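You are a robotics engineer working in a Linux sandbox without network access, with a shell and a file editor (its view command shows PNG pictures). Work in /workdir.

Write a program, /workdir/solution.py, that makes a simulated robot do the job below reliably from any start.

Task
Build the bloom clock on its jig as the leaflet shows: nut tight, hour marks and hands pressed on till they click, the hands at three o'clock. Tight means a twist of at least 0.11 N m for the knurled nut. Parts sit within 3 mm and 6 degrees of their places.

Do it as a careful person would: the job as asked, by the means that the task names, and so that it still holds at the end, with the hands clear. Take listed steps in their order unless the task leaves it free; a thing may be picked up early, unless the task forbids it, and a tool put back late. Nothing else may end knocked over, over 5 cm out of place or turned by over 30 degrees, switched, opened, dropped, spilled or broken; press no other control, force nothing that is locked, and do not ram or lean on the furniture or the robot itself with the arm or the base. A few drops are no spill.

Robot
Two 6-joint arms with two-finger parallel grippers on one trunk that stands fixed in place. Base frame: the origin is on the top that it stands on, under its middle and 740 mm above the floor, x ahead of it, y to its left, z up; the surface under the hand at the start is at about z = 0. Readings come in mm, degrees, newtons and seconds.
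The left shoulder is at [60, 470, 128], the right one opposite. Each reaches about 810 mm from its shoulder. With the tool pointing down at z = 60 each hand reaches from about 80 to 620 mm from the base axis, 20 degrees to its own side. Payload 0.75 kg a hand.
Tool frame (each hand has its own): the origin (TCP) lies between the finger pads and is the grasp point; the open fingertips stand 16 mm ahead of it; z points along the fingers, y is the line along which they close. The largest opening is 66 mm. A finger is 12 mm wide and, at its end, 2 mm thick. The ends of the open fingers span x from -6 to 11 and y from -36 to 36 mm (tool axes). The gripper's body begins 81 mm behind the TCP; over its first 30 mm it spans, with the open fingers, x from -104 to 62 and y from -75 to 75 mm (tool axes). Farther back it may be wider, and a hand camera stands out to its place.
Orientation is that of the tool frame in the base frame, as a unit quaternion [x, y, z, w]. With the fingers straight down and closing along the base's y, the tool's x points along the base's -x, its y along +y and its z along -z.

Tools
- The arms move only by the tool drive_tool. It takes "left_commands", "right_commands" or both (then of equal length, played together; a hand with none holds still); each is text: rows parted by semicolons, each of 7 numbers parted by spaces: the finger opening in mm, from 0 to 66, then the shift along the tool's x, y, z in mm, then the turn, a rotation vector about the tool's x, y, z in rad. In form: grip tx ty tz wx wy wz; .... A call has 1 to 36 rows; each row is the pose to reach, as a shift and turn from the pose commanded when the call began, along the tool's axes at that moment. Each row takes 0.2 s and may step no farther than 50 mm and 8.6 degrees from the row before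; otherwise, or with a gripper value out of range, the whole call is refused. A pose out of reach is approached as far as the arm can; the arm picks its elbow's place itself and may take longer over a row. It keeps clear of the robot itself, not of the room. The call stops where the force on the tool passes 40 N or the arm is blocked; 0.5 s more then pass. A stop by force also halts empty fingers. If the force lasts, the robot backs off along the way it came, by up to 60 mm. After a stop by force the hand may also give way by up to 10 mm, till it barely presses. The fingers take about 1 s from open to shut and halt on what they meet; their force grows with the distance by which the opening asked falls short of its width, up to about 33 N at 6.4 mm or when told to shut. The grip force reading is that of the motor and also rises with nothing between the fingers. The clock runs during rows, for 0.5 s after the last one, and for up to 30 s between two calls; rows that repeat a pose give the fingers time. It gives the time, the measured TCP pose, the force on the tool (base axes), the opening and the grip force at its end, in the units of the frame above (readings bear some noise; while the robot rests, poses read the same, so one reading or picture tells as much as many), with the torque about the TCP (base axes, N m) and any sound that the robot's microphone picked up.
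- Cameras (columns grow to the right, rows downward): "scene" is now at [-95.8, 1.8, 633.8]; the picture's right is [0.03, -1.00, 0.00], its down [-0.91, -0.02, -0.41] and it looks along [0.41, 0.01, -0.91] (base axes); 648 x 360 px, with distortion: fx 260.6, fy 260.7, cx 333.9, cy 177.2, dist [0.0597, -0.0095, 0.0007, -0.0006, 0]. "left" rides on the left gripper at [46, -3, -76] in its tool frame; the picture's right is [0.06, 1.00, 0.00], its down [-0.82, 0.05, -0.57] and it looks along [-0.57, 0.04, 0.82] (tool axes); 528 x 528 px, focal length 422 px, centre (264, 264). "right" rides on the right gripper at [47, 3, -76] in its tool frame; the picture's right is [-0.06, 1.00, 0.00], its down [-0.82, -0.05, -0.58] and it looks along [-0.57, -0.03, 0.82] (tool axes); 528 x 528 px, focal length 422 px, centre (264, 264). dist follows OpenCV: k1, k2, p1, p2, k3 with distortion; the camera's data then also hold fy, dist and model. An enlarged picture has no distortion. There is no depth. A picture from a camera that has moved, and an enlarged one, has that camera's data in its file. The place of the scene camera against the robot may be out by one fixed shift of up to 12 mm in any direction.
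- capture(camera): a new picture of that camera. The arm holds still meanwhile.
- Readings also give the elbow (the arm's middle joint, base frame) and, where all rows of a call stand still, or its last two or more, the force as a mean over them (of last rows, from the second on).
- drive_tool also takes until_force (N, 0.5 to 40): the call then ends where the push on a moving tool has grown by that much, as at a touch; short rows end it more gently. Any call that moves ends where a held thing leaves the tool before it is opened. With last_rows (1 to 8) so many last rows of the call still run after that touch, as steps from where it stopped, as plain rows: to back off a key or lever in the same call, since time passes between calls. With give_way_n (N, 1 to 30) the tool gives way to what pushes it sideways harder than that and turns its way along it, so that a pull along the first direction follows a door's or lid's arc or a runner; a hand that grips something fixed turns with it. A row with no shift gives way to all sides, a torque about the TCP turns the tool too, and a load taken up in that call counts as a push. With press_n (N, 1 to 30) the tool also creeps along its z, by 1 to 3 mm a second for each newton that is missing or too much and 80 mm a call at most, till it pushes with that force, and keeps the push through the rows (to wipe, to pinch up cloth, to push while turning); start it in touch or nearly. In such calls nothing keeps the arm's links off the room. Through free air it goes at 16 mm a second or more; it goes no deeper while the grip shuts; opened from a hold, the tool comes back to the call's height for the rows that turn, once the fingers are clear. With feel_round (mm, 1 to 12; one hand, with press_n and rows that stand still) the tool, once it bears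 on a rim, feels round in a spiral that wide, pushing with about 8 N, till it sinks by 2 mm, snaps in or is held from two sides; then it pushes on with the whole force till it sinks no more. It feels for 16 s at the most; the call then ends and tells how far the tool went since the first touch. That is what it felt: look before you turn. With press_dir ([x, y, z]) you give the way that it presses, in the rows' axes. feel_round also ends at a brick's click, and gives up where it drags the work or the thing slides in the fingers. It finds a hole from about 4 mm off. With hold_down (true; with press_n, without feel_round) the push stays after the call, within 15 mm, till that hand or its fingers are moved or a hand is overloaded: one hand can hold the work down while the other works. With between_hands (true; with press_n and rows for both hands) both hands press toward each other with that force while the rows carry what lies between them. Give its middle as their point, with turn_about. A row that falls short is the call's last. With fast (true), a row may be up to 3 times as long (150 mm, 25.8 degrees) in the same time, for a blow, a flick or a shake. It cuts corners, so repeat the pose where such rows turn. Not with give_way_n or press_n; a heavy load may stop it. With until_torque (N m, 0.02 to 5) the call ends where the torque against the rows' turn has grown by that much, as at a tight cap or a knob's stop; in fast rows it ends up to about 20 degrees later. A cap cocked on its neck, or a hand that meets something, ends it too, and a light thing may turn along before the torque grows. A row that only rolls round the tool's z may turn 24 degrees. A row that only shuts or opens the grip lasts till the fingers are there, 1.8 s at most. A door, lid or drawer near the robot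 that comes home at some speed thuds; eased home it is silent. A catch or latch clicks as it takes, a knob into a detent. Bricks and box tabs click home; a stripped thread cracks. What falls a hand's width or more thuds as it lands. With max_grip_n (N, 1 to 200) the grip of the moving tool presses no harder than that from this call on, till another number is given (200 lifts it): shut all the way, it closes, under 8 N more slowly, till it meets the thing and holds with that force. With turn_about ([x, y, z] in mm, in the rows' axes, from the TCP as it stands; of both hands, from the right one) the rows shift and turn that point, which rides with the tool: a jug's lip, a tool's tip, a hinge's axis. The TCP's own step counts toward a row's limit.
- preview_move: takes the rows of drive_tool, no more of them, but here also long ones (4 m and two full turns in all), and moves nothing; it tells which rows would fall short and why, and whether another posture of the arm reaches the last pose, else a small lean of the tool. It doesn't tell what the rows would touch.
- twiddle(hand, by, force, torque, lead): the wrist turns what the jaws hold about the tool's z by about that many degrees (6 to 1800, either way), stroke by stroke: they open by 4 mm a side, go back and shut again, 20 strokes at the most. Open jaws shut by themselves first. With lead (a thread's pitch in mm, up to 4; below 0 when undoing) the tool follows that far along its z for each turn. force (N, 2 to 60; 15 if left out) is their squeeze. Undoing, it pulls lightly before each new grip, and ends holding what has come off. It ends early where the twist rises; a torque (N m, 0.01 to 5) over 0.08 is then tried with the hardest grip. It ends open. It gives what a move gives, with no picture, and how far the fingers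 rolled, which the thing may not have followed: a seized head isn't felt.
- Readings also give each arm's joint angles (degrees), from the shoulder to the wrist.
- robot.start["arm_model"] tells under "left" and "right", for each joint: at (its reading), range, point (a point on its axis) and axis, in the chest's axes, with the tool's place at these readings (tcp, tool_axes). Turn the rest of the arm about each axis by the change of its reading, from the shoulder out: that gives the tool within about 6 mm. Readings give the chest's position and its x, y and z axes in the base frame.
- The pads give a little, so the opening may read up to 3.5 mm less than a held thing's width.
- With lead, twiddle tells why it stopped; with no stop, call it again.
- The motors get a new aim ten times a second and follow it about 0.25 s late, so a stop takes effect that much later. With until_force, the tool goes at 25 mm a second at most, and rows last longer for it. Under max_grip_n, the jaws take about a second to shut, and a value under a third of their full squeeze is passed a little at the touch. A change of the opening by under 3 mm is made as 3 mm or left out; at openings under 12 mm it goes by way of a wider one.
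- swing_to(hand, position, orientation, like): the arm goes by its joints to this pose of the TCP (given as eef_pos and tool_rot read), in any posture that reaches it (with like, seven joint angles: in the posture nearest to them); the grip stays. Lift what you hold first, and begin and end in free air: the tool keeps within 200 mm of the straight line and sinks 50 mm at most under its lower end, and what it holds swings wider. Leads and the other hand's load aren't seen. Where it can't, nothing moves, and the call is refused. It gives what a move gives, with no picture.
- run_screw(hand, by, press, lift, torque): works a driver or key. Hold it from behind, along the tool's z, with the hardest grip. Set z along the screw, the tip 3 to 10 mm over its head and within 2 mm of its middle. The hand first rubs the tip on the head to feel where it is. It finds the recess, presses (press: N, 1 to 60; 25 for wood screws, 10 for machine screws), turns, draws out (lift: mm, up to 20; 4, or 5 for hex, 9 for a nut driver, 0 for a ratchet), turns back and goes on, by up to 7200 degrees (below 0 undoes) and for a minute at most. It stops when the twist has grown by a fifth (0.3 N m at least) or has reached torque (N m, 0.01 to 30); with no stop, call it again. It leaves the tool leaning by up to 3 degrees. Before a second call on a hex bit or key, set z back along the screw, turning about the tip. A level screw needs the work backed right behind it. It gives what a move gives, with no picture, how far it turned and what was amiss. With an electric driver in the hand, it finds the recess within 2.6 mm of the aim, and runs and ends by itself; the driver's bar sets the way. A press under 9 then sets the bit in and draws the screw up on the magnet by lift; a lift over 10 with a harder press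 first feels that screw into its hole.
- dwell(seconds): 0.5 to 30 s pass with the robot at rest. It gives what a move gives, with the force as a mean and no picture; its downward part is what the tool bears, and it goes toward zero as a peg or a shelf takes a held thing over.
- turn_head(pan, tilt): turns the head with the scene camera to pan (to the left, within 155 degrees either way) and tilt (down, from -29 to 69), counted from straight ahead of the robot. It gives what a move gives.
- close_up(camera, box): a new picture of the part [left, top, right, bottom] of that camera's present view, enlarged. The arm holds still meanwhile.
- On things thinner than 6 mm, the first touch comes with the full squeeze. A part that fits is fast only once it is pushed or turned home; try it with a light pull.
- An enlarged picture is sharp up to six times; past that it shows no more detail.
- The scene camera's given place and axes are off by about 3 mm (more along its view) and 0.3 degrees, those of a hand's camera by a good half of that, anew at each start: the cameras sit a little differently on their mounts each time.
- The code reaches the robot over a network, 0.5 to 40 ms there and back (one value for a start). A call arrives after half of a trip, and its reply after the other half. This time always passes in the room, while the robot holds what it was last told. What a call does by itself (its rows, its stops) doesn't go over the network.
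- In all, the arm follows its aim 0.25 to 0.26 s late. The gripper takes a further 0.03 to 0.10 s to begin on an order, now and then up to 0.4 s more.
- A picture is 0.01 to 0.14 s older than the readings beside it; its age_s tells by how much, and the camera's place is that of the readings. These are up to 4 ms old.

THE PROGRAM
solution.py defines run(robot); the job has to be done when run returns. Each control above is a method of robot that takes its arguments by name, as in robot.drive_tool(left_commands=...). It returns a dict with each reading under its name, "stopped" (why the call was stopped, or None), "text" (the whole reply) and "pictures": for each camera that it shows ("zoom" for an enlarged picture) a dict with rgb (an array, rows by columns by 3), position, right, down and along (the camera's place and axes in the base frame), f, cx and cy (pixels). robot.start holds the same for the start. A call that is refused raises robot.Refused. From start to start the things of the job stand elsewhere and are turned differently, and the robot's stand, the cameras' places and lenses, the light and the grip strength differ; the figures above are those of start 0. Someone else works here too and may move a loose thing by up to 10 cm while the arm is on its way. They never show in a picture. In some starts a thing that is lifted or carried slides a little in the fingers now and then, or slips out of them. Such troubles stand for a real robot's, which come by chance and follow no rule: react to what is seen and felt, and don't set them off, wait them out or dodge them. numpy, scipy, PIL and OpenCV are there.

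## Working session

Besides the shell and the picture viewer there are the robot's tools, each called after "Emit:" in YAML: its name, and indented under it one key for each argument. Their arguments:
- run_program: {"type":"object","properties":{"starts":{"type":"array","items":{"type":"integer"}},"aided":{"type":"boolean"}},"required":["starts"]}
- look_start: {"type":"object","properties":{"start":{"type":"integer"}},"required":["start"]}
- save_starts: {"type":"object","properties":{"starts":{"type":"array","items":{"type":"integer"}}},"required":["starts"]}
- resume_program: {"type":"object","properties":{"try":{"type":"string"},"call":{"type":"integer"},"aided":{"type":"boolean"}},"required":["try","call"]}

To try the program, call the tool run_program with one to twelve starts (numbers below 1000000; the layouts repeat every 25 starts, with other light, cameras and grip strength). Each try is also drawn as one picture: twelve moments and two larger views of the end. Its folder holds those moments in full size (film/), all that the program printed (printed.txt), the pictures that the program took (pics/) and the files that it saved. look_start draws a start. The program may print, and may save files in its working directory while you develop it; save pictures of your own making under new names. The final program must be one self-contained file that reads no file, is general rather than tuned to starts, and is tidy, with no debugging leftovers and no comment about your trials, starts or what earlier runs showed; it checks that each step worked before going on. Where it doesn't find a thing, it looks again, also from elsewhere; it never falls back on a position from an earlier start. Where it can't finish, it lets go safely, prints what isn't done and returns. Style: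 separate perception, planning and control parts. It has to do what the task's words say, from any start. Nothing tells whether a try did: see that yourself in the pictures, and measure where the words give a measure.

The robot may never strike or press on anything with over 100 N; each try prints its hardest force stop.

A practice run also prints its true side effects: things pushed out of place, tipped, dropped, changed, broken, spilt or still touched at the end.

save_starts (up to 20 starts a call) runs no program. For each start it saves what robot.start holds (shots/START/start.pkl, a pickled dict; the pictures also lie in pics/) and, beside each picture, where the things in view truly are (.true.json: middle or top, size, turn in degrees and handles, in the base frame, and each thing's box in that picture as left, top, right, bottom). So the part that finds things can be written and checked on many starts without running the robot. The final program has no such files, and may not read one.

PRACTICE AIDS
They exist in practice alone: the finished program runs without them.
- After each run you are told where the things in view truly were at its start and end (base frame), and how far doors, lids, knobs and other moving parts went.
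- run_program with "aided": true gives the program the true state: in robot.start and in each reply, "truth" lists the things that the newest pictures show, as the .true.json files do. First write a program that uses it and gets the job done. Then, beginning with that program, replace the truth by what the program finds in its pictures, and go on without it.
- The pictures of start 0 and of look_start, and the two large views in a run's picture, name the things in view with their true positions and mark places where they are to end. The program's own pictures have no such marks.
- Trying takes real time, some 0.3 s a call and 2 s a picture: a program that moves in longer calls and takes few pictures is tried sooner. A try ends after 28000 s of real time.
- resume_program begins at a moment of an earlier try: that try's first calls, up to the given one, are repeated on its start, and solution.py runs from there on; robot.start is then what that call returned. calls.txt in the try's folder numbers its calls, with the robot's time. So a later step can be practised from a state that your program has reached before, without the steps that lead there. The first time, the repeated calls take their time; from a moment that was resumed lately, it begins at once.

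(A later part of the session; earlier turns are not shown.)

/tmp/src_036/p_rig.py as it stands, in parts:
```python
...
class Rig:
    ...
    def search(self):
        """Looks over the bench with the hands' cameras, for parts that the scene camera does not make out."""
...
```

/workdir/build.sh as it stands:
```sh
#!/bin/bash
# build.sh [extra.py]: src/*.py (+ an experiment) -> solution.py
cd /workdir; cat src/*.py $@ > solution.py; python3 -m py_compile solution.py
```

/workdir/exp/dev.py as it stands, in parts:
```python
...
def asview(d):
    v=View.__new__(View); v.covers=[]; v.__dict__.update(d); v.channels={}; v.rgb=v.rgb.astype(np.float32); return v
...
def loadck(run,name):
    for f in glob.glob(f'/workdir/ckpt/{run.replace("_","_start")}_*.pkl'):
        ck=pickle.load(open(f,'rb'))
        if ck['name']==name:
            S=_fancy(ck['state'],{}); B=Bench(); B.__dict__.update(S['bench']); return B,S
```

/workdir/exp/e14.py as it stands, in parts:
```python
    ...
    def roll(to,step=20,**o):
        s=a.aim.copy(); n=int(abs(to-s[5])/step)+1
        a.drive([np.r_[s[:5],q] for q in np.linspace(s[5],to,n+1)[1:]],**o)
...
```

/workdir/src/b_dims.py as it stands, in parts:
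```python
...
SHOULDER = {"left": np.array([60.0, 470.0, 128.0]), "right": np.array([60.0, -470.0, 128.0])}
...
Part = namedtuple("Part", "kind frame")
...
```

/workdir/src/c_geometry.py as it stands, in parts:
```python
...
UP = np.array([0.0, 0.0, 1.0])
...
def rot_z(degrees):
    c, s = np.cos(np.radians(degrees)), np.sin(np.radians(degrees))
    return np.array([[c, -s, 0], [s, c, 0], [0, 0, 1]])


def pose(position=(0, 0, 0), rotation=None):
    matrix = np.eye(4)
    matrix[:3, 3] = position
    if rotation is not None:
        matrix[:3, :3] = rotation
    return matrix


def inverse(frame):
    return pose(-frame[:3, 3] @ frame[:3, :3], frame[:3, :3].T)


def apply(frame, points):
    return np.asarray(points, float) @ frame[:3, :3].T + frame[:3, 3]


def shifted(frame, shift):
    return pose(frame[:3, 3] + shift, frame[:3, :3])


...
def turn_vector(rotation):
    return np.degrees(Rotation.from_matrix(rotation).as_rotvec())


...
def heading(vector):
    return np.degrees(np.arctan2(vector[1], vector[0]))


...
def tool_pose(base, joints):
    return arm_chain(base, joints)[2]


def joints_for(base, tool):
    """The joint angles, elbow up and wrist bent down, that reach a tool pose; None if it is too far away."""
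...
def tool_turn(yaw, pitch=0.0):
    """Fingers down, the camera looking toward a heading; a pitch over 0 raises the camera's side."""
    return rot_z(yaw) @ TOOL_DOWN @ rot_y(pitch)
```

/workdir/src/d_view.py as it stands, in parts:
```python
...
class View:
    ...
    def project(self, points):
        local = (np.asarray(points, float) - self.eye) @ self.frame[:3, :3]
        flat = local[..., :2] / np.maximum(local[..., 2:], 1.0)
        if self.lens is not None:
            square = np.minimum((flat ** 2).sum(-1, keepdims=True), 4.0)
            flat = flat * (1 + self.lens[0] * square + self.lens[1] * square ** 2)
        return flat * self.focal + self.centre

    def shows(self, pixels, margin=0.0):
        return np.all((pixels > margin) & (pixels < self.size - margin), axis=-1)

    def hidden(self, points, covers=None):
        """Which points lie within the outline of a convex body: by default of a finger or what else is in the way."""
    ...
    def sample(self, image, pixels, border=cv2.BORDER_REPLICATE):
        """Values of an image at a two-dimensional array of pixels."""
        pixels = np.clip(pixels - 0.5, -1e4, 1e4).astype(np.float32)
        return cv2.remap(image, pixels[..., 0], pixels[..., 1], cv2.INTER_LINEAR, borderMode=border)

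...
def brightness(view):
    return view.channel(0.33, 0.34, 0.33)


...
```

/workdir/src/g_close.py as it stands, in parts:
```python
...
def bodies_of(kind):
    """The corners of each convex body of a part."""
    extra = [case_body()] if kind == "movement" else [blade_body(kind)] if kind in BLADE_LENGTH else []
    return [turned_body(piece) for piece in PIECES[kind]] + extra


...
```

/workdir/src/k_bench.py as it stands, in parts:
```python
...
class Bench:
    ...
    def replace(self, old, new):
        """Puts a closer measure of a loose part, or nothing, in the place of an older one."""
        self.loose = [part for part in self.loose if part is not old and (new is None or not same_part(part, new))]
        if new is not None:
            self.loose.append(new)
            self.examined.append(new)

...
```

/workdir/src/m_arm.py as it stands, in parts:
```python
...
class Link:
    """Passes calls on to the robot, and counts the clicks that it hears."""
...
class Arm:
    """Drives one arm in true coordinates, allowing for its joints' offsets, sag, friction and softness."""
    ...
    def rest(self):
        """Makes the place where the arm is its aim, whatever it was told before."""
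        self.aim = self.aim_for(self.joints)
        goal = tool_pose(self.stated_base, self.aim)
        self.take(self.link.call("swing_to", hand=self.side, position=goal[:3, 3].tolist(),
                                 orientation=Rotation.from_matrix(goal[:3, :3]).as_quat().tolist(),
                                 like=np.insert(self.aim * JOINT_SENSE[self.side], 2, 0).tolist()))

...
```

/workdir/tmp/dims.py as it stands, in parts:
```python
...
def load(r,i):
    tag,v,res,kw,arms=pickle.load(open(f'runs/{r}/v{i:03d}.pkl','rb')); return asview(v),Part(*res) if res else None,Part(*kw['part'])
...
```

```bash
cd /workdir && grep -n "settle\|checkpoint" runs/038_start7/trace.txt | cut -c1-110 | awk -F'secs=' '{split($2,a," "); if (a[1]>9 || $0 ~ /checkpoint/) print}'; python3 - <<'E'
import numpy as np,glob
np.set_printoptions(precision=2,suppress=True,linewidth=200)
for s in (7,):
  f=f'runs/038_start{s}/tau.txt'
  d=np.loadtxt(f); L=open(f.replace('tau','drive')).read().split('\n')[:-1]
  for r,l in zip(d,L):
    if 1015<r[0]<1062: print(r[0],l.split()[2],l.split('[')[1].split(']')[0],r[8:14],r[14:20].round())
E
```

```text
1:== checkpoint finding the kit call 78 t=125.9
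3:== checkpoint measuring the jig call 81 t=130.0
7:  4 t=153 settle ok=1.0 secs=10.1 miss=[ 0.23  0.45 -0.18]
14:== checkpoint movement call 128 t=178.8
27:== checkpoint washer call 164 t=211.8
40:== checkpoint face call 212 t=262.3
53:== checkpoint nut call 252 t=301.9
79:== checkpoint tightening the nut call 346 t=462.5
81:== checkpoint measuring the face call 360 t=524.9
94:== checkpoint large mark 1 call 397 t=555.7
107:== checkpoint large mark 2 call 441 t=597.5
120:== checkpoint large mark 3 call 478 t=630.9
136:== checkpoint large mark 4 call 527 t=680.7
150:== checkpoint small mark 1 call 569 t=721.4
159:145 t=753 settle ok=1.0 secs=10.0 miss=[ 0.06  0.21 -1.97]
163:== checkpoint small mark 2 call 613 t=762.4
176:== checkpoint small mark 3 call 650 t=797.0
185:169 t=836 settle ok=1.0 secs=16.8 miss=[ 0.44  0.01 -1.09]
189:== checkpoint small mark 4 call 701 t=845.8
203:== checkpoint small mark 5 call 740 t=893.0
215:== checkpoint small mark 6 call 775 t=924.6
227:== checkpoint small mark 7 call 814 t=961.6
241:== checkpoint small mark 8 call 851 t=1002.3
245:224 t=1034 settle ok=0.0 secs=18.0 miss=[-0.4   3.67 -2.51]
251:230 t=1071 settle ok=0.0 secs=18.1 miss=[ 1.37  0.58 -5.  ]
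267:== checkpoint hour hand call 937 t=1123.5
271:249 t=1155 settle ok=0.0 secs=18.3 miss=[ 2.45  1.8  -4.77]
277:255 t=1195 settle ok=0.0 secs=18.5 miss=[ 2.5   1.75 -4.71]
286:264 t=1244 settle ok=0.0 secs=17.9 miss=[ 3.09 -1.16 -8.73]
292:270 t=1285 settle ok=0.0 secs=17.9 miss=[ 3.95 -1.23 -7.45]
1016.5 n=8   81.   -336.14   27.26 [-0.09  1.33  0.74 -0.22 -1.68  0.64] [ 94. -10. 148. -10.  65. -16.]
1017.6 n=3   81.91 -342.18   20.59 [-0.39  0.62  0.06 -0.05 -1.43  0.02] [ 94.  -6. 148. -10.  65. -16.]
1018.7 n=3   82.91 -342.59   19.19 [-0.22  0.17  0.1   0.03 -1.53  0.03] [ 93.  -6. 148. -10.  65. -16.]
1019.9 n=3   82.61 -342.6    19.69 [-0.02  0.03  0.08 -0.1  -1.56  0.07] [ 93.  -6. 148. -10.  65. -16.]
1021.0 n=3   82.11 -341.82   19.48 [ 0.1   0.31  0.14 -0.21 -1.43  0.24] [ 93.  -6. 148. -10.  65. -16.]
1022.1 n=3   82.11 -341.74   18.97 [-0.29  0.23  0.1  -0.17 -1.33 -0.19] [ 93.  -5. 147.  -9.  65. -16.]
1023.2 n=3   82.31 -342.18   19.37 [-0.16  0.03  0.04 -0.2  -1.37  0.01] [ 93.  -5. 147.  -9.  65. -16.]
1024.3 n=3   82.22 -341.97   19.57 [-0.55 -0.07  0.09  0.01 -1.46 -0.24] [ 93.  -5. 147.  -9.  66. -16.]
1025.5 n=3   82.92 -342.4    19.87 [-0.19  0.49  0.05 -0.07 -1.62  0.02] [ 92.  -5. 147.  -9.  66. -16.]
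1026.6 n=3   82.83 -342.09   20.28 [-0.13  0.55  0.07  0.06 -1.66 -0.32] [ 93.  -5. 147.  -9.  66. -15.]
1027.7 n=3   82.54 -342.28   20.68 [-0.11  0.54  0.16 -0.04 -1.89 -0.13] [ 93.  -5. 147.  -9.  66. -15.]
1028.8 n=3   83.13 -341.79   20.18 [-0.29  0.67  0.07  0.05 -1.64 -0.09] [ 92.  -5. 147.  -9.  66. -15.]
1030.0 n=3   82.63 -341.67   19.99 [-0.19  0.37  0.17 -0.04 -1.69 -0.07] [ 93.  -5. 147.  -9.  66. -15.]
1031.2 n=3   83.13 -341.28   20.19 [-0.18  0.6   0.15 -0.   -1.64  0.08] [ 92.  -5. 147.  -9.  66. -15.]
1032.3 n=3   82.74 -341.67   20.   [-0.1   0.47  0.12 -0.07 -1.66  0.03] [ 93.  -4. 147.  -9.  67. -15.]
1033.4 n=3   82.34 -341.88   19.19 [-0.34  0.29  0.1  -0.15 -1.57 -0.05] [ 92.  -4. 146.  -9.  67. -15.]
1034.5 n=3   83.04 -341.79   19.39 [-0.27  0.16 -0.04  0.05 -1.34 -0.03] [ 92.  -4. 146.  -9.  66. -15.]
1035.8 n=2   82.84 -341.4    19.59 [-0.26  0.19  0.02 -0.02 -1.37  0.12] [ 92.  -4. 146.  -9.  67. -15.]
1038.0 n=8   82.02 -342.08   50.93 [-0.21 -0.3   0.67 -0.18 -1.58  0.23] [ 92.  -9. 144.  -8.  75. -17.]
1048.0 n=43  355.5  -133.98  125.53 [-0.57  0.17  0.41  1.47 -0.37 -1.6 ] [ 40.   7. 106.  27.  48. 116.]
1050.0 n=7  355.06 -116.76  115.18 [-0.31  0.12  0.68  1.24 -0.94 -1.3 ] [ 42.   9. 105.  27.  46. 118.]
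1051.2 n=3  356.21 -116.95  114.52 [-0.26  0.01 -0.02  1.1   0.04 -1.31] [ 42.   9. 105.  25.  45. 119.]
1052.9 n=6  355.78 -115.79  108.1  [-0.4  -0.03  0.82  1.42 -0.74 -1.54] [ 42.  10. 105.  27.  45. 117.]
1054.0 n=3  355.71 -117.75  106.87 [-0.36  0.03  0.12  1.66 -0.22 -1.59] [ 42.  10. 105.  25.  45. 119.]
1055.1 n=3  355.08 -116.67  106.7  [-0.23 -0.06  0.2   1.08 -0.53 -0.96] [ 43.  10. 105.  24.  45. 120.]
1056.2 n=3  354.38 -116.    106.76 [-0.51  0.07  0.14  1.67 -0.31 -1.62] [ 43.  10. 105.  22.  45. 121.]
1057.4 n=3  356.04 -117.6   106.3  [-0.28  0.01  0.05  1.18 -0.35 -1.34] [ 44.  10. 105.  21.  44. 123.]
1058.5 n=3  354.64 -117.03  105.46 [-0.29  0.01  0.02  1.5  -0.4  -1.51] [ 44.  10. 105.  20.  44. 124.]
1059.6 n=3  353.54 -116.85  105.02 [-0.35  0.05  0.06  1.69 -0.64 -1.62] [ 45.  10. 105.  18.  44. 126.]
1060.7 n=3  353.21 -116.17  105.36 [-0.16 -0.03  0.23  1.08 -0.96 -1.  ] [ 45.  10. 105.  17.  44. 127.]
1061.8 n=3  354.79 -116.47  105.81 [-0.26  0.01  0.17  1.4  -0.59 -1.5 ] [ 45.  10. 104.  15.  44. 128.]
```

```bash
cd /workdir && ls shots; python3 - <<'E'
import json,glob,numpy as np
for s in sorted(glob.glob('shots/*'),key=lambda x:int(x.split('/')[1])):
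    T={}
    for f in glob.glob(s+'/pics/*.true.json'):
        d=json.load(open(f)); d=d if isinstance(d,list) else d.get('things',d)
        for t in d:
            p=t.get('middle') or t.get('top'); T[(t['name'],round(p[0]),round(p[1]))]=1
    near=sorted((round(np.hypot(x-60,y+470)),n,x,y) for n,x,y in T)
    print(s,len(T),near[:2],[ (n[:2],x,y) for n,x,y in T if 'hand' in n])
E
```

```text
0
1
10
11
12
13
14
15
16
17
18
19
2
3
4
5
6
7
8
9Traceback (most recent call last):
  File "<stdin>", line 7, in <module>
TypeError: 'NoneType' object is not subscriptable
```

```bash
cd /workdir && ls shots/0 shots/0/pics; python3 - <<'E'
import json,glob,numpy as np
for s in sorted(glob.glob('shots/*'),key=lambda x:int(x.split('/')[1])):
    T={}
    for f in glob.glob(s+'/**/*.true.json',recursive=True):
        d=json.load(open(f)); d=d if isinstance(d,list) else d.get('things',d)
        for t in d:
            p=t.get('middle') or t.get('top')
            if p: T[(t['name'],round(p[0]),round(p[1]))]=1
    near=sorted((round(np.hypot(x-60,y+470)),n,x,y) for n,x,y in T)
    print(s,len(T),near[:2],[ (n[:2],x,y) for n,x,y in T if 'hand' in n])
E
```

```text
shots/0:
pics
start.pkl

shots/0/pics:
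000_left.json
000_left.png
000_left.true.json
000_right.json
000_right.png
000_right.true.json
000_scene.json
000_scene.png
000_scene.true.json
shots/0 0 [] []
shots/1 0 [] []
shots/2 0 [] []
shots/3 0 [] []
shots/4 0 [] []
shots/5 0 [] []
shots/6 0 [] []
shots/7 0 [] []
shots/8 0 [] []
shots/9 0 [] []
shots/10 0 [] []
shots/11 0 [] []
shots/12 0 [] []
shots/13 0 [] []
shots/14 0 [] []
shots/15 0 [] []
shots/16 0 [] []
shots/17 0 [] []
shots/18 0 [] []
shots/19 0 [] []
```

```bash
cd /workdir && head -c 600 shots/0/pics/000_right.true.json
```

```text
{"time_s": 0.0, "things": [{"name": "clock movement", "centre": [197.0, -165.0, 25.0], "size": [56.0, 56.0, 50.0], "yaw": 7.0, "tilt": 0, "foot_top_z": [0.0, 50.0]}, {"name": "rubber washer", "centre": [353.0, -357.0, 23.0], "size": [26.0, 26.0, 3.0], "yaw": -90.0, "tilt": 0, "foot_top_z": [21.0, 24.0], "box": [287, 53, 322, 91]}, {"name": "painted clock face", "centre": [250.0, 177.0, 48.0], "size": [180.0, 180.0, 6.0], "yaw": -124.0, "tilt": 0, "foot_top_z": [45.0, 51.0]}, {"name": "knurled nut", "centre": [252.0, -284.0, 5.0], "size": [22.0, 22.0, 9.0], "yaw": -14.0, "tilt": 0, "foot_top_z"
```

```bash
cd /workdir && python3 - <<'E'
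import json,glob,numpy as np
for s in sorted(glob.glob('shots/*'),key=lambda x:int(x.split('/')[1])):
    T={}
    for f in glob.glob(s+'/**/*.true.json',recursive=True):
        for t in json.load(open(f))['things']:
            p=t.get('centre')
            if p: T[(t['name'],round(p[0]),round(p[1]),t.get('yaw'),t.get('tilt'))]=1
    near=sorted((round(np.hypot(x-60,y+470)),n[:12],x,y) for n,x,y,_,_ in T)
    print(s[6:],len(T),near[:2],[ (n[:2],x,y,a) for n,x,y,a,_ in T if 'hand' in n], [t for *_,t in T if t])
E
```

```text
0 16 [(195, 'hour hand', 148, -296), (247, 'small hour m', 269, -338)] [('ho', 148, -296, 35.0)] []
1 16 [(254, 'knurled nut', 173, -243), (274, 'clock moveme', 36, -197)] [] []
2 16 [(152, 'small hour m', 179, -375), (185, 'small hour m', 153, -310)] [] [180, 90]
3 16 [(177, 'minute hand', 232, -512), (214, 'hour hand', 211, -318)] [('ho', 211, -318, -35.0), ('mi', 232, -512, -26.0)] []
4 16 [(281, 'small hour m', 185, -218), (298, 'small hour m', 301, -294)] [] [90]
5 16 [(195, 'small hour m', 167, -307), (211, 'knurled nut', 216, -328)] [] [44]
6 16 [(168, 'clock moveme', 183, -356), (267, 'hour hand', 291, -336)] [('ho', 291, -336, -170.0)] [90]
7 16 [(146, 'small hour m', 200, -427), (223, 'knurled nut', 175, -279)] [] [42]
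8 16 [(227, 'knurled nut', 152, -262), (269, 'small hour m', 240, -270)] [] [90]
9 16 [(191, 'hour hand', 213, -356), (242, 'minute hand', 298, -427)] [('ho', 213, -356, -68.0), ('mi', 298, -427, 151.0)] []
10 16 [(212, 'hour hand', 235, -350), (251, 'clock moveme', 177, -248)] [('ho', 235, -350, 81.0)] [180]
11 16 [(169, 'hour hand', 143, -323), (205, 'small hour m', 227, -351)] [('ho', 143, -323, 159.0)] []
12 16 [(150, 'hour hand', 162, -360), (215, 'clock moveme', 103, -259)] [('ho', 162, -360, 61.0)] []
13 16 [(156, 'minute hand', 216, -466), (249, 'hour hand', 219, -278)] [('ho', 219, -278, 101.0), ('mi', 216, -466, 155.0)] [90]
14 16 [(194, 'minute hand', 250, -433), (206, 'hour hand', 204, -322)] [('ho', 204, -322, 102.0), ('mi', 250, -433, -44.0)] []
15 16 [(164, 'clock moveme', 170, -348), (298, 'small hour m', 317, -319)] [] [90]
16 16 [(175, 'minute hand', 218, -395), (259, 'hour hand', 151, -228)] [('ho', 151, -228, -67.0), ('mi', 218, -395, 41.0)] [45, 90]
17 16 [(176, 'hour hand', 114, -302), (176, 'minute hand', 228, -416)] [('ho', 114, -302, -86.0), ('mi', 228, -416, -41.0)] []
18 16 [(242, 'small hour m', 258, -330), (285, 'small hour m', 228, -240)] [] []
19 16 [(214, 'small hour m', 197, -306), (236, 'small hour m', 260, -344)] [('ho', 297, -416, -138.0)] [90]
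```

```bash
cd /workdir && cat > exp/e19.py <<'E'
def trace(*a,**k): pass
def run(robot):
    import pickle
    L=Link(robot); a=Arm(L,'right'); a.rest(); res=[]
    rng=np.random.default_rng(int(abs(robot.start['right_eef_pos'][0])*10))
    here=tool_pose(a.stated_base,a.aim)
    def row(t,g):
        s=inverse(here)@t; return " ".join(f"{v:.5f}" for v in (g,*s[:3,3],*np.radians(turn_vector(s[:3,:3]))))
    for k in range(450):
        way=rng.uniform(-30,100); rel=rng.choice([rng.uniform(-160,160),rng.uniform(-50,50)]); pitch=rng.choice([0,rng.uniform(-45,45),rng.uniform(-45,45)]); z=rng.choice([rng.uniform(0,30),rng.uniform(0,120)]); g=rng.choice([15,30,60])
        rs=list(range(290,70,-7)); turn=tool_turn(way+rel,pitch)
        ts=[pose(SHOULDER['right']*[1,1,0]+rot_z(way)@[r,0,z],turn) for r in rs]
        ts=[pose(SHOULDER['right']*[1,1,0]+rot_z(way)@[290,0,200],tool_turn(way+rel/2)),shifted(ts[0],100*UP)]+ts
        try: r=robot.preview_move(right_commands="; ".join(row(t,g) for t in ts))['text']
        except robot.Refused as e: r='refused '+str(e)
        res.append((way,rel,pitch,z,g,rs,r))
    pickle.dump(res,open('prev.pkl','wb'))
E
./build.sh exp/e19.py
```

```text
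(no output)
```

Emit:
run_program:
  starts: [2]

```text
start 2: the program ran to its end; ended at 17 s after 451 calls; force stops 0; side effects: none; picture: runs/041_start2/film.png
truly, at the start (base frame, mm): clock movement middle [414.0, 36.0, 25.0], turned -70.0 degrees; rubber washer middle [353.0, -357.0, 23.0], turned -90.0 degrees; painted clock face middle [304.0, 209.0, 48.0], turned -69.0 degrees; knurled nut middle [92.0, -225.0, 5.0], turned -154.0 degrees; large hour mark middle [405.0, -166.0, 7.0], turned 31.0 degrees; small hour mark middle [180.0, -190.0, 7.0], turned -84.0 degrees; small hour mark middle [317.0, -247.0, 14.0], turned -90.0 degrees; large hour mark middle [389.0, -247.0, 14.0], turned -90.0 degrees; small hour mark middle [153.0, -310.0, 7.0], turned 129.0 degrees; small hour mark middle [179.0, -375.0, 7.0], turned -74.0 degrees; large hour mark middle [389.0, -283.0, 14.0], turned -90.0 degrees; small hour mark middle [245.0, -208.0, 7.0], turned -110.0 degrees; small hour mark middle [268.0, -261.0, 7.0], turned -171.0 degrees; large hour mark middle [459.0, -382.0, 7.0], turned -31.0 degrees; small hour mark middle [353.0, -283.0, 14.0], turned -90.0 degrees; small hour mark middle [285.0, -294.0, 6.0], turned -92.0 degrees
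truly, at the end (base frame, mm): clock movement middle [414.0, 36.0, 25.0], turned -70.0 degrees; rubber washer middle [353.0, -357.0, 23.0], turned -90.0 degrees; painted clock face middle [304.0, 209.0, 48.0], turned -69.0 degrees; knurled nut middle [92.0, -225.0, 5.0], turned -154.0 degrees; large hour mark middle [405.0, -166.0, 7.0], turned 31.0 degrees; small hour mark middle [180.0, -190.0, 7.0], turned -84.0 degrees; small hour mark middle [317.0, -247.0, 14.0], turned -90.0 degrees; large hour mark middle [389.0, -247.0, 14.0], turned -90.0 degrees; small hour mark middle [153.0, -310.0, 7.0], turned 129.0 degrees; small hour mark middle [179.0, -375.0, 7.0], turned -74.0 degrees; large hour mark middle [389.0, -283.0, 14.0], turned -90.0 degrees; small hour mark middle [245.0, -208.0, 7.0], turned -110.0 degrees; small hour mark middle [268.0, -261.0, 7.0], turned -171.0 degrees; large hour mark middle [459.0, -382.0, 7.0], turned -31.0 degrees; small hour mark middle [353.0, -283.0, 14.0], turned -90.0 degrees; small hour mark middle [285.0, -294.0, 6.0], turned -92.0 degrees
```

```bash
cd /workdir && cat > tmp/kc.py <<'E'
exec(open('/workdir/exp/dev.py').read())
import re,collections
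res=pickle.load(open('runs/041_start2/prev.pkl','rb')); D=[]; why=collections.Counter()
base=pose(SHOULDER['right'])
for way,rel,pitch,z,g,rs,t in res:
    m=re.search(r'\(row (\d+): ([^;]*); short by ([\d.]+) mm and ([\d.]+)',t)
    why[m and m[2]]+=1
    if m and 'body' in m[2] and int(m[1])>3:
        r=rs[int(m[1])-3]+float(m[3]); D.append((way,rel,pitch,z,g,r))
print(why); D=np.array(D); np.save('tmp/kc.npy',D)
def tool(d,r=None): return pose(SHOULDER['right']*[1,1,0]+rot_z(d[0])@[d[5] if r is None else r,0,d[3]],tool_turn(d[0]+d[1],d[2]))
Q=np.array([joints_for(base,tool(d)) for d in D])
o=np.argsort(-Q[:,2])
for i in o[::12]: print(D[i].round(0),Q[i].round(0))
E
python3 tmp/kc.py
```

```text
Counter({"the arm would meet the robot's body": 426, 'joint 6 at its end (1 is at the shoulder)': 18, None: 4, "the arm can't take that pose from this posture": 2})
[ 43. -14. -40.  20.  60. 211.] [ 63. -24. 172. -95.  21. 123.]
[ 92.  26. -31.  14.  30. 201.] [  69.  -22.  167.   61.   27. -103.]
[  6. -24. -45. 106.  15. 161.] [ 67. -57. 165. -47.  74. 100.]
[-28. -30. -18.   8.  15. 182.] [-15. -23. 163. -26.  29.  65.]
[ -3.  22. -22.  29.  30. 200.] [-16. -27. 161.  26.  30. -55.]
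[ 66. -50. -30.  29.  15. 187.] [ 97. -21. 160. -43.  45. 114.]
[-17.   9. -11.  76.  60. 123.] [-21. -53. 159.   3.  63. -14.]
[ 96.  15. -10.   8.  30. 185.] [ 93. -20. 159.   6.  32. -22.]
[-27.  48. -33.  90.  30. 154.] [ -72.  -41.  158.   36.   70. -108.]
[  2. -27.  -3.  15.  60. 163.] [  4. -22. 157.  -2.  42.  30.]
[ 74. -35.   0.   3.  60. 164.] [ 74. -17. 157.   0.  40.  35.]
[  4.  22.   0.  22.  30. 156.] [  4. -23. 156.   0.  47. -22.]
[ 31. -28.   0.  24.  15. 157.] [ 31. -23. 156.   0.  47.  28.]
[ 39. -21.   0.  12.  60. 165.] [ 39. -19. 156.   0.  43.  21.]
[ 99.  -4.   0.  15.  15. 167.] [ 99. -19. 155.   0.  44.   4.]
[ 65. -37.   0.  15.  15. 169.] [ 65. -18. 155.   0.  44.  37.]
[ 22. -17.  11.  23.  60. 133.] [ 19. -20. 154.   3.  56.  12.]
[ 52. -54.  -6.  20.  15. 182.] [ 58. -19. 154.  -7.  42.  65.]
[ 56.  41.  -6.  81.  60. 139.] [ 50. -41. 153.   5.  64. -49.]
[ 93.  33.   0.  53.  15. 155.] [ 93. -29. 153.   0.  57. -33.]
[ 13.  20.   0. 110.  60.  85.] [ 13. -55. 152.   0.  83. -20.]
[ 97. -34.   0.  80.  60. 135.] [ 97. -39. 152.   0.  67.  34.]
[ 87. -49.  15.  11.  60. 154.] [ 75. -12. 152.  11.  52.  30.]
[  8. -81.   0.  46.  30. 171.] [  8. -24. 151.   0.  53.  81.]
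[ 57. -11.   0.  95.  30. 129.] [ 57. -42. 151.   0.  71.  11.]
[ 29.  76.   0.  46.  15. 177.] [ 29. -23. 150.   0.  53. -76.]
[ 91. -89.  36.  24.  30. 171.] [ 57.  -5. 149.  33.  62.  32.]
[ 13.  46.   9.  39.  60. 167.] [ 19. -18. 149.  -7.  57. -35.]
[ 59.  64.  14.  63.  60. 155.] [ 72. -24. 148. -12.  65. -44.]
[-16. -71.   0.  98.  15. 153.] [-16. -36. 147.   0.  69.  71.]
[-14.  37.  28.  20.  60. 139.] [  1.  -4. 146. -11.  65. -15.]
[ 27. 101. -44.  16.  30. 167.] [  -7.    5.  145.   31.   68. -158.]
[ 39.  29.  27. 105.  60. 102.] [ 52. -26. 144.  -7.  88. -14.]
[ 61. -39.  33.  29.  30. 147.] [ 44.  -2. 142.  13.  70.  15.]
[ 63. -40.  40.  10.  30. 143.] [ 44.   8. 141.  14.  71.  12.]
[-18.  14.  39.  64.  30. 131.] [-11.  -3. 138.  -5.  84.  -5.]
```

```bash
cd /workdir && cat > tmp/kc2.py <<'E'
exec(open('/workdir/exp/dev.py').read())
D=np.load('tmp/kc.npy'); base=pose(SHOULDER['right'])
def tool(d,r=None): return pose(SHOULDER['right']*[1,1,0]+rot_z(d[0])@[d[5] if r is None else r,0,d[3]],tool_turn(d[0]+d[1],d[2]))
T=np.array([tool(d) for d in D]); T[:,:2,3]-=SHOULDER['right'][:2]
Q=np.array([joints_for(base,tool(d)) for d in D])
U=np.array([p for p in product(np.linspace(0,1,5),np.linspace(0,1,9),np.linspace(0,1,6))]); U=U[np.any((U==0)|(U==1),1)]
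def dist(P,R,top):
    b=np.stack([np.hypot(P[...,0],P[...,1])-R,P[...,2]-top],-1)
    return np.sqrt((np.maximum(b,0)**2).sum(-1))+np.minimum(b.max(-1),0)
def model(x):
    out=[]
    for b in x[:10].reshape(2,5):
        lo,hi=np.array([b[0],-b[2],b[3]]),np.array([b[1],b[2],b[4]])
        P=np.einsum('nij,kj->nki',T[:,:3,:3],lo+U*(hi-lo))+T[:,None,:3,3]
        out+= [dist(P,x[10],x[11]).min(1)-x[14], dist(P,x[12],x[13]).min(1)-x[14]]
    return np.array(out)
best=None
for seed in range(6):
    rng=np.random.default_rng(seed)
    x0=np.array([-42,42,78,-105,-26,-40,40,35,-235,-105,90,130,60,200,10.])+rng.normal(0,8,15)*(seed>0)
    r=least_squares(lambda x:np.r_[model(x).min(0),(x-x0)/30],x0,loss='soft_l1',f_scale=2)
    m=model(r.x); e=m.min(0)
    print(r.x.round(0),np.percentile(e,[0,2,10,50,90,98,100]),np.bincount(m.argmin(0),minlength=4))
    if best is None or r.cost<best.cost: best=r
e=model(best.x).min(0)
for i in np.argsort(-np.abs(e))[:15]: print(D[i].round(0),Q[i].round(0),e[i].round(1))
E
python3 tmp/kc2.py
```

```text
[ -24.   26.   70. -101.  -12. -101.   54.   33. -234.  -82.  132.  132.   67.  199.  -29.] [-27.52 -14.45  -8.04  -0.09   9.62  15.02  18.44] [258  12 147   8]
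[ -22.   26.   69. -101.  -13. -105.   54.   33. -232.  -81.  117.  117.   63.  155.  -14.] [-27.93 -13.5   -8.51   0.05   8.8   13.74  18.66] [257  16 147   5]
[ -15.   19.   63. -127.  -16.  -90.   46.   32. -226.  -84.  129.  124.   80.  150.  -18.] [-25.77 -14.03  -8.17  -0.21   9.05  13.71  17.56] [248  17 154   6]
[ -21.   25.   70. -105.  -12. -103.   53.   33. -237.  -80.  139.  137.   67.  225.  -35.] [-28.53 -14.23  -8.28  -0.13   9.14  13.83  17.73] [258   5 145  17]
[ -17.   22.   67. -102.  -14.  -98.   51.   32. -228.  -81.  126.  122.   77.  149.  -19.] [-26.78 -13.46  -8.13  -0.06   8.66  13.76  17.34] [251  17 150   7]
[ -23.   25.   70. -101.  -12. -106.   54.   32. -234.  -83.  117.  118.   36.  218.  -14.] [-28.16 -14.91  -8.42  -0.08   9.03  13.86  17.72] [268   2 145  10]
[-22. 152.  11.  15.  30. 176.] [ -15.  -23.  159.  -11.   36. -137.] -25.8
[ 59.  64.  14.  63.  60. 155.] [ 72. -24. 148. -12.  65. -44.] -17.7
[ 39.  10.   0.   2.  60. 177.] [ 39. -14. 154.   0.  39. -10.] 17.6
[-24.  85.   0.  13.  15. 192.] [-24. -13. 151.   0.  43. -85.] 17.1
[  3. 110.   0.  67.  15. 158.] [   3.  -31.  151.    0.   60. -110.] -17.0
[-23.  63. -39.  19.  15. 213.] [ -59.   -4.  153.   52.   52. -140.] 16.4
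[ 71. -51. -10.  75.  60. 154.] [ 82. -37. 153. -10.  60.  66.] -16.2
[ 20.  81.   0.   3.  30. 192.] [ 20. -11. 151.   0.  40. -81.] 16.1
[ 12. 121.  37.  86.  60. 147.] [ 62. -34. 157. -36.  74. -55.] -15.6
[ 34.  -1.   0.  10.  30. 172.] [ 34. -17. 155.   0.  42.   1.] 15.1
[ 57.  57.  25.  69.  30. 148.] [ 77. -17. 145. -15.  74. -30.] -14.7
[  68. -154.    0.    8.   15.  159.] [ 68. -19. 157.   0.  42. 154.] -14.4
[ 53.  54.  33.  16.  60. 147.] [ 76.  -1. 146. -18.  65. -19.] -14.3
[ 20. -43.   6.  74.  15. 146.] [ 15. -31. 149.   4.  66.  37.] -14.3
[ 32. 123.  21.  12.  15. 205.] [ 52. -13. 154. -33.  39. -77.] 14.0
```

```bash
cd /workdir && python3 - <<'E'
import numpy as np
np.set_printoptions(precision=0,suppress=True,linewidth=200)
D=np.load('tmp/kc.npy'); d=D[D[:,2]==0]
for lo,hi in ((0,15),(15,40),(40,70),(70,115),(115,180)):
    s=d[(np.abs(d[:,1])>=lo)&(np.abs(d[:,1])<hi)]; s=s[np.argsort(s[:,3])]
    print(lo,hi); print(s[:,[3,5,0,1,4]].T)
E
```

```text
0 15
[[  2.   9.  10.  11.  12.  14.  15.  15.  16.  17.  18.  19.  19.  20.  21.  22.  22.  25.  26.  27.  27.  33.  58.  90.  91.  95. 104. 110. 115.]
 [177. 166. 172. 169. 159. 142. 167. 155. 148. 135. 139. 141. 148. 141. 143. 139. 134. 142. 141. 138. 133. 132. 131. 126. 121. 129. 119.  77.  78.]
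 [ 39.   1.  34.  20.  79.  62.  99.   4.  -1.  54.   5.  84.  -7. -21. -23.  -3.  63.  64.  -6.  11.  63.  51.  15.  -8. -26.  57.  98. -20.  38.]
 [ 10.  10.  -1.   9.  10.  14.  -4.  -4. -14.  15.  -5.   8. -11.  -3.  -5.   5.   4.  -6.   9.  -1.   9.   7.   3.  -2.   3. -11.  -3.   7. -14.]
 [ 60.  15.  30.  15.  60.  60.  15.  60.  15.  15.  30.  30.  60.  60.  15.  15.  60.  15.  15.  15.  30.  30.  30.  30.  30.  30.  30.  15.  60.]]
15 40
[[  1.   2.   2.   3.   4.   4.   5.   6.   6.   7.   8.   8.   9.  12.  12.  13.  14.  14.  15.  15.  15.  21.  22.  22.  23.  23.  24.  24.  25.  25.  26.  27.  28.  29.  29.  35.  45.  48.  53.
   53.  58.  70.  71.  78.  80.  94.  98. 102. 103. 110.]
 [168. 178. 169. 164. 165. 160. 168. 162. 160. 165. 172. 169. 160. 165. 167. 162. 147. 151. 169. 163. 163. 158. 166. 156. 161. 154. 157. 167. 154. 153. 159. 156. 152. 154. 148. 158. 139. 147. 155.
  142. 152. 152. 127. 135. 135. 143. 125. 130. 142.  85.]
 [ 89. -21.   7.  74.   8.  69. -21.  -6.  68.  66.  45.  35.  78.  39.  33.  24.  49.  64.  65.  59.  30.  65.  12.   4.  -1. -27.  31.  35.  -1.   2.  48.  83. -30.  72.  73. -13.  48.  71.  93.
   83. -30. -17.  65.  62.  97.  93.  97.  13. -18.  13.]
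 [ 15.  20. -22. -35.  18. -23.  37. -17.  37.  25.  17. -37. -33. -21.  20.  22.  23.  27. -37. -28. -34.  38.  31.  22. -25. -19. -28.  36. -20. -18.  35. -30. -18.  26. -16.  33.  24. -24.  33.
   20.  33. -33.  16. -16. -34.  36. -25. -30. -33.  20.]
 [ 30.  15.  60.  60.  15.  30.  60.  60.  60.  30.  30.  60.  15.  60.  15.  15.  15.  60.  15.  60.  30.  30.  15.  30.  15.  60.  15.  60.  60.  30.  60.  15.  30.  15.  15.  30.  60.  15.  15.
   15.  15.  60.  30.  15.  60.  30.  30.  60.  60.  60.]]
40 70
[[  1.   3.   4.   7.   9.  11.  12.  16.  17.  18.  19.  20.  22.  23.  25.  26.  29.  29.  42.  47.  81.  96.  99. 102.]
 [177. 162. 170. 183. 174. 172. 178. 179. 175. 169. 174. 176. 180. 178. 181. 175. 174. 173. 160. 175. 149. 144. 141. 111.]
 [-27.  95.  29.  98.  39.  66.  23.  44.  -6.  71. -14.  37.  44.  26.  44.  43.  63. -25. -12.  97.  87.   1.  19.  16.]
 [-44. -43. -41.  58.  46.  61.  46.  55. -42. -43. -40. -45. -50.  46. -69. -43. -44.  43.  41.  69.  41. -47. -47.  47.]
 [ 15.  60.  30.  30.  15.  60.  30.  15.  60.  60.  30.  60.  60.  30.  60.  60.  30.  30.  30.  60.  15.  15.  30.  15.]]
70 115
[[   3.    4.   13.   15.   17.   22.   29.   31.   46.   46.   53.   67.   98.  115.]
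 [ 192.  188.  192.  181.  183.  180.  178.  178.  177.  171.  162.  158.  153.  100.]
 [  20.   62.  -24.   29.   40.   44.  -26.   48.   29.    8.   73.    3.  -16.   15.]
 [  81.  -93.   85.  -79. -115.  -75.  -90.   85.   76.  -81.  -90.  110.  -71. -113.]
 [  30.   15.   15.   15.   60.   30.   30.   15.   15.   30.   15.   15.   15.   60.]]
115 180
[[   5.    6.    6.    8.   14.   15.   25.   25.   28.   31.   42.   42.   50.   68.   81.  118.]
 [ 180.  178.  181.  159.  169.  160.  162.  154.  166.  156.  175.  179.  159.  139.  150.   97.]
 [ -21.    3.   19.   68.   90.   77.    7.   72.   78.   53.   43.   37.    2.   70.   -6.   -8.]
 [ 131.  131. -130. -154. -139. -146. -152. -152. -139. -143.  130. -118.  147. -154. -115. -124.]
 [  30.   60.   60.   15.   15.   30.   15.   30.   60.   30.   15.   15.   15.   30.   60.   60.]]
```

```bash
cd /workdir && python3 - <<'E'
exec(open('/workdir/exp/dev.py').read())
for s in (0,1,2,3,5,6,7,8):
    B,S=loadck(f'038_{s}','face'); B2,S2=loadck(f'038_{s}','measuring the face')
    print(s,B.face[:3,3],round(heading(B.face[:3,0]),1),B2.face[:3,3],round(heading(B2.face[:3,0]),1),'jig',round(heading(B.jig[:3,0]),2),B.jig[:3,3],'mov',round(heading(S['job']['movement'][:3,0]),1))
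E
grep "checkpoint face" -A45 runs/038_start2/trace.txt | cut -c1-170;  awk '$1>440 && $1<470' runs/038_start2/drive.txt | cut -c1-200
```

```text
0 [308.85 -58.58  65.  ] 0.7 [310.09 -57.41  65.05] 0.4 jig 0.58 [309.48 -57.55   0.14] mov 0.8
1 [312.24 -61.54  65.  ] -0.0 [313.13 -60.87  64.99] -1.3 jig -0.14 [312.44 -61.41   0.14] mov -0.1
2 [313.02 -62.79  65.  ] 0.1 [313.55 -61.71  65.07] -6.3 jig 0.13 [312.69 -62.09   0.13] mov 0.0
3 [359.05 -59.39  65.  ] 0.0 [358.21 -58.27  65.02] 1.6 jig -0.2 [358.59 -58.99   0.06] mov -0.1
5 [310.5 -61.6  65. ] -0.0 [312.19 -60.56  64.99] -1.1 jig -0.02 [310.82 -61.27   0.04] mov -90.0
6 [ 358.01 -108.21   65.  ] -0.7 [ 357.83 -106.68   65.01] -2.0 jig -0.54 [ 357.8  -107.43    0.28] mov 89.7
7 [ 357.32 -111.75   65.  ] -0.0 [ 357.65 -110.11   65.02] -0.6 jig -0.1 [ 357.   -110.39    0.05] mov 0.2
8 [302.6  -63.79  65.  ] -0.1 [303.57 -61.74  65.  ] -0.3 jig -0.04 [303.19 -62.77  -0.21] mov -90.1
== checkpoint face call 224 t=266.1
 37 t=275 survey n=[8. 4. 0. 1. 1. 1. 0.] board=[ 357.89 -285.31   -0.02]
 38 t=280 examine nut [  97.01 -227.3     0.  ] tilt 0.0 [(0.95, 'nu', 0), ('free', 0.95, 0.98, (0.5))] d=[0.55 0.08 0.  ] [0. 0. 0.]
 39 t=282 hover nut [  96.8  -226.93    0.  ] tilt 0.0 [(1.0, 'nu', 0)] d=[-0.21  0.37  0.  ] [0. 0. 0.] lean=0.13 pitch=0.0
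 40 t=288 settle ok=1.0 secs=3.5 miss=[ 0.18 -0.38 -0.32]
 41 t=290 gripped opening=20.6 off=[-0.33  0.37 -0.32]
 42 t=292 held nut [  96.53 -227.37   27.89] tilt 0.5 [(0.98, 'nu', 0)] d=[-0.41 -0.2   0.61] [0.24 0.31 0.  ]
 43 t=296 held nut [320.83 -46.38 104.55] tilt 1.3 [(1.0, 'nu', 1)] d=[0.01 0.14 0.07] [ 0.35 -1.15  0.  ]
 44 t=296 shaft movement [312.91 -62.53  40.  ] tilt 0.0 [(1.0, 'nu', 1)] d=[0.64 0.08 0.  ] [0. 0. 0.] share=0.95
 45 t=298 settle ok=1.0 secs=0.0 miss=[-0.06 -0.02 -0.85]
 46 t=304 settle ok=1.0 secs=3.4 miss=[-0.56 -0.5  -3.94]
 47 t=306 sunk off=[0.12 0.11 6.5 ]
 48 t=310 left nut [313.44 -62.26  71.1 ] tilt 0.0 [(0.86, 'nu', 0)] d=[0.54 0.26 0.  ] [0. 0. 0.]
== checkpoint nut call 266 t=310.7
 49 t=318 nut nut [313.5  -62.22  71.22] tilt 0.3 [(0.94, 'nu', 0)] d=[0.05 0.04 0.12] [-0.25  0.08  0.  ]
 50 t=322 settle ok=1.0 secs=2.3 miss=[-0.36  0.17  0.4 ]
 51 t=327 met h=6.03
 52 t=332 nut nut [313.35 -61.56  71.21] tilt 0.2 [(0.92, 'nu', 0)] d=[-0.15  0.66 -0.05] [0.27 0.12 0.  ]
 53 t=337 settle ok=1.0 secs=5.8 miss=[ 0.08 -0.02 -0.66]
 54 t=352 nut nut [313.31 -61.81  70.28] tilt 0.2 [(0.95, 'nu', 0)] d=[-0.04 -0.25 -0.1 ] [ 0.12 -0.07  0.  ]
 55 t=353 settle ok=1.0 secs=1.2 miss=[0.01 0.15 0.55]
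 56 t=368 nut nut [313.23 -61.97  69.59] tilt 0.1 [(0.94, 'nu', 0)] d=[-0.08 -0.15  0.13] [-0.11 -0.24 -0.  ]
 57 t=368 settle ok=1.0 secs=0.0 miss=[-0.24 -0.09  0.67]
 58 t=383 nut nut [312.95 -62.04  68.56] tilt 0.1 [(0.91, 'nu', 0)] d=[-0.28 -0.07 -0.19] [0.08 0.16 0.  ]
 59 t=383 settle ok=1.0 secs=0.0 miss=[ 0.03 -0.18  0.56]
 60 t=396 nut nut [312.98 -62.05  67.8 ] tilt 0.1 [(0.92, 'nu', 0)] d=[ 0.03 -0.01  0.06] [-0.01 -0.01  0.  ]
 61 t=398 settle ok=1.0 secs=2.4 miss=[-0.27  0.2  -0.11]
 62 t=413 nut nut [312.81 -62.25  66.92] tilt 0.3 [(0.95, 'nu', 0)] d=[-0.17 -0.2  -0.05] [ 0.09  0.21 -0.  ]
 63 t=413 settle ok=1.0 secs=0.0 miss=[0.11 0.25 0.14]
 64 t=427 nut nut [313.16 -61.95  66.02] tilt 0.4 [(0.91, 'nu', 0)] d=[ 0.35  0.3  -0.07] [-0.01  0.13 -0.  ]
 65 t=428 settle ok=1.0 secs=1.3 miss=[0.06 0.07 0.04]
 66 t=441 nut nut [313.22 -61.82  65.22] tilt 0.1 [(0.94, 'nu', 0)] d=[0.05 0.13 0.04] [-0.1  -0.28  0.  ]
 67 t=445 settle ok=1.0 secs=3.6 miss=[-0.1   0.05 -0.76]
 68 t=450 met h=-0.02
 69 t=452 twist q=-63.51 tq=[-0.03 -0.15  0.08]
 70 t=453 twist q=-63.35 tq=[ 0.1  -0.23  0.08]
 71 t=454 twist q=-63.11 tq=[ 0.16 -0.23  0.17]
 72 t=455 twist q=-62.8 tq=[ 0.22 -0.29  0.14]
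 73 t=456 twist q=-62.38 tq=[ 0.2  -0.29  0.17]
 74 t=458 twist q=-62.24 tq=[ 0.2  -0.21  0.18]
 75 t=459 twist q=-61.74 tq=[ 0.22 -0.26  0.22]
 76 t=460 twist q=-61.58 tq=[ 0.18 -0.25  0.25]
== checkpoint tightening the nut call 359 t=464.9
 77 t=526 face p=[313.55 -61.71  65.07] yaw=-6.33 m=[312.91 -62.53  40.  ]
== checkpoint measuring the face call 373 t=527.0
 78 t=526 survey n=[8. 4. 0. 0. 1. 1. 0.] board=[ 358.61 -285.16    0.06]
441.4 r n=14 [313.65 -60.28  84.97] q=[  58.8   29.1   75.2   -0.9   77.2 -151.3] F=[ 1.5  3.3 -1.2] op=30.5 gf=0.0  
442.7 r n=3 [313.76 -60.48  84.97] q=[  58.8   29.1   75.2   -1.    77.3 -151.3] F=[1.6 2.7 0.1] op=30.5 gf=0.2  
443.8 r n=3 [312.98 -61.99  85.35] q=[  58.8   29.1   75.2   -1.    77.7 -151.4] F=[-4.  -7.7 -3.4] op=30.5 gf=0.0  
445.0 r n=3 [313.37 -61.27  85.48] q=[  58.8   29.    75.2   -1.1   77.5 -151.3] F=[ 0.7  2.6 -0.4] op=30.5 gf=0.1  
446.1 r n=2 [313.37 -61.17  85.58] q=[  58.8   29.    75.2   -1.1   77.5 -151.3] F=[-3.2 -4.6  0.1] op=20.4 gf=27.2  
446.9 r n=1 [313.57 -61.18  85.48] q=[  58.8   29.1   75.2   -1.1   77.5 -151.3] F=[1.2 1.6 6.4] op=20.4 gf=27.2  
449.9 r n=25 [313.07 -61.48  85.06] q=[ 58.8  29.1  75.1  -1.1  77.7 -64.2] F=[-3.1 -5.4  0.4] op=20.4 gf=27.7  
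450.7 r n=1 [313.08 -61.68  85.16] q=[ 58.8  29.1  75.2  -1.1  77.7 -64.2] F=[-5.1 -6.5  2.6] op=20.4 gf=26.6  
451.8 r n=3 [312.97 -61.48  85.06] q=[ 58.8  29.1  75.2  -1.1  77.7 -63.5] F=[-4.4 -7.7  2.5] op=20.4 gf=27.0  
453.0 r n=3 [312.97 -61.28  85.05] q=[ 58.8  29.2  75.1  -1.1  77.7 -63.3] F=[-6.5 -9.1  2.1] op=20.4 gf=26.8  
454.1 r n=3 [313.07 -61.28  85.05] q=[ 58.8  29.2  75.1  -1.1  77.7 -63.1] F=[-5.4 -8.7  1.5] op=20.4 gf=27.0  
455.3 r n=3 [313.07 -61.28  85.05] q=[ 58.8  29.2  75.1  -1.   77.7 -62.8] F=[-5.5 -9.2  2.1] op=20.4 gf=27.2  
456.4 r n=3 [313.07 -61.38  85.06] q=[ 58.9  29.2  75.1  -1.1  77.7 -62.4] F=[-6.1 -9.9  3.4] op=20.4 gf=27.2  
457.6 r n=3 [313.17 -61.38  85.06] q=[ 58.8  29.2  75.1  -1.1  77.7 -62.2] F=[-6.8 -9.5  3.4] op=20.4 gf=27.7  
458.7 r n=3 [313.08 -61.58  85.05] q=[ 58.8  29.2  75.   -1.1  77.8 -61.7] F=[-6.2 -9.   2.4] op=20.4 gf=27.2  
459.9 r n=3 [313.08 -61.58  85.05] q=[ 58.8  29.2  75.   -1.1  77.8 -61.6] F=[-2.9 -6.6  4. ] op=20.4 gf=27.1  
460.6 r n=1 [313.08 -61.58  85.05] q=[ 58.8  29.2  75.   -1.1  77.8 -61.5] F=[-2.  -4.6  1. ] op=20.4 gf=27.4  
461.8 r n=2 [312.78 -62.09  85.25] q=[ 58.8  29.2  75.1  -1.1  77.9 -61.5] F=[-3.8 -5.6 -3.5] op=30.5 gf=0.0  
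463.9 r n=8 [312.75 -61.43 111.67] q=[ 58.8  28.2  71.6  -1.   82.5 -61.5] F=[3.3 6.3 0.1] op=30.5 gf=0.0  
```

```bash
cd /workdir && cat > tmp/fy.py <<'E'
exec(open('/workdir/exp/dev.py').read())
for s in (2,3,6,1,5):
    r=f'runs/038_start{s}'; F=[]
    for f in sorted(glob.glob(r+'/v*.pkl')):
        tag,v,res,kw,arms=pickle.load(open(f,'rb'))
        if tag=='nut':
            v=asview(v); c=Part(*res).frame[:3,3]
            A=np.arange(0,360,.25); R=np.arange(12,19,.25)
            P=np.array([[[c[0]+x*np.cos(np.radians(a)),c[1]+x*np.sin(np.radians(a)),65] for a in A] for x in R])
            px=v.project(P); im=v.sample(brightness(v),px); ok=v.shows(px,2)&~v.hidden(P.reshape(-1,3),v.covers+[apply(Part(*res).frame,b*[1.08,1.08,1]) for b in bodies_of('nut')]).reshape(P.shape[:2])
            im=im-cv2.GaussianBlur(im,(0,0),12); F.append((im,ok))
    out=[]
    for im,ok in F[1:]:
        sc=[]
        for k in range(-40,41):
            m=ok&np.roll(F[0][1],k,1); sc.append(np.corrcoef(im[m],np.roll(F[0][0],k,1)[m])[0,1])
        out.append(((np.argmax(sc)-40)/4,round(max(sc),2)))
    print(s,[(float(a),float(b)) for a,b in out])
E
python3 tmp/fy.py; grep -h " met " runs/038_start[12356]/trace.txt
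```

```text
2 [(-6.0, 0.67), (-6.75, 0.64), (-6.5, 0.72), (-7.0, 0.69), (-6.25, 0.73), (-6.5, 0.68), (-6.25, 0.69), (-5.75, 0.75)]
3 [(5.5, 0.53), (4.75, 0.52), (4.75, 0.49), (4.5, 0.51), (4.0, 0.51), (4.5, 0.51), (4.75, 0.49)]
6 [(2.25, 0.31), (1.5, 0.3), (1.75, 0.34), (2.5, 0.32), (2.5, 0.35), (2.25, 0.31), (2.5, 0.34)]
1 [(-1.0, 0.94), (-0.5, 0.95), (-0.75, 0.93), (-0.5, 0.92), (-0.5, 0.92), (-0.5, 0.92), (-0.5, 0.93)]
5 [(-1.25, 0.63), (-1.75, 0.67), (-2.0, 0.67), (-4.0, 0.65), (-3.5, 0.69), (-3.0, 0.69), (-3.5, 0.69)]
 60 t=418 met h=-0.0
 51 t=327 met h=6.03
 68 t=450 met h=-0.02
 63 t=438 met h=0.1
 98 t=572 met h=0.22
 61 t=424 met h=0.29
```

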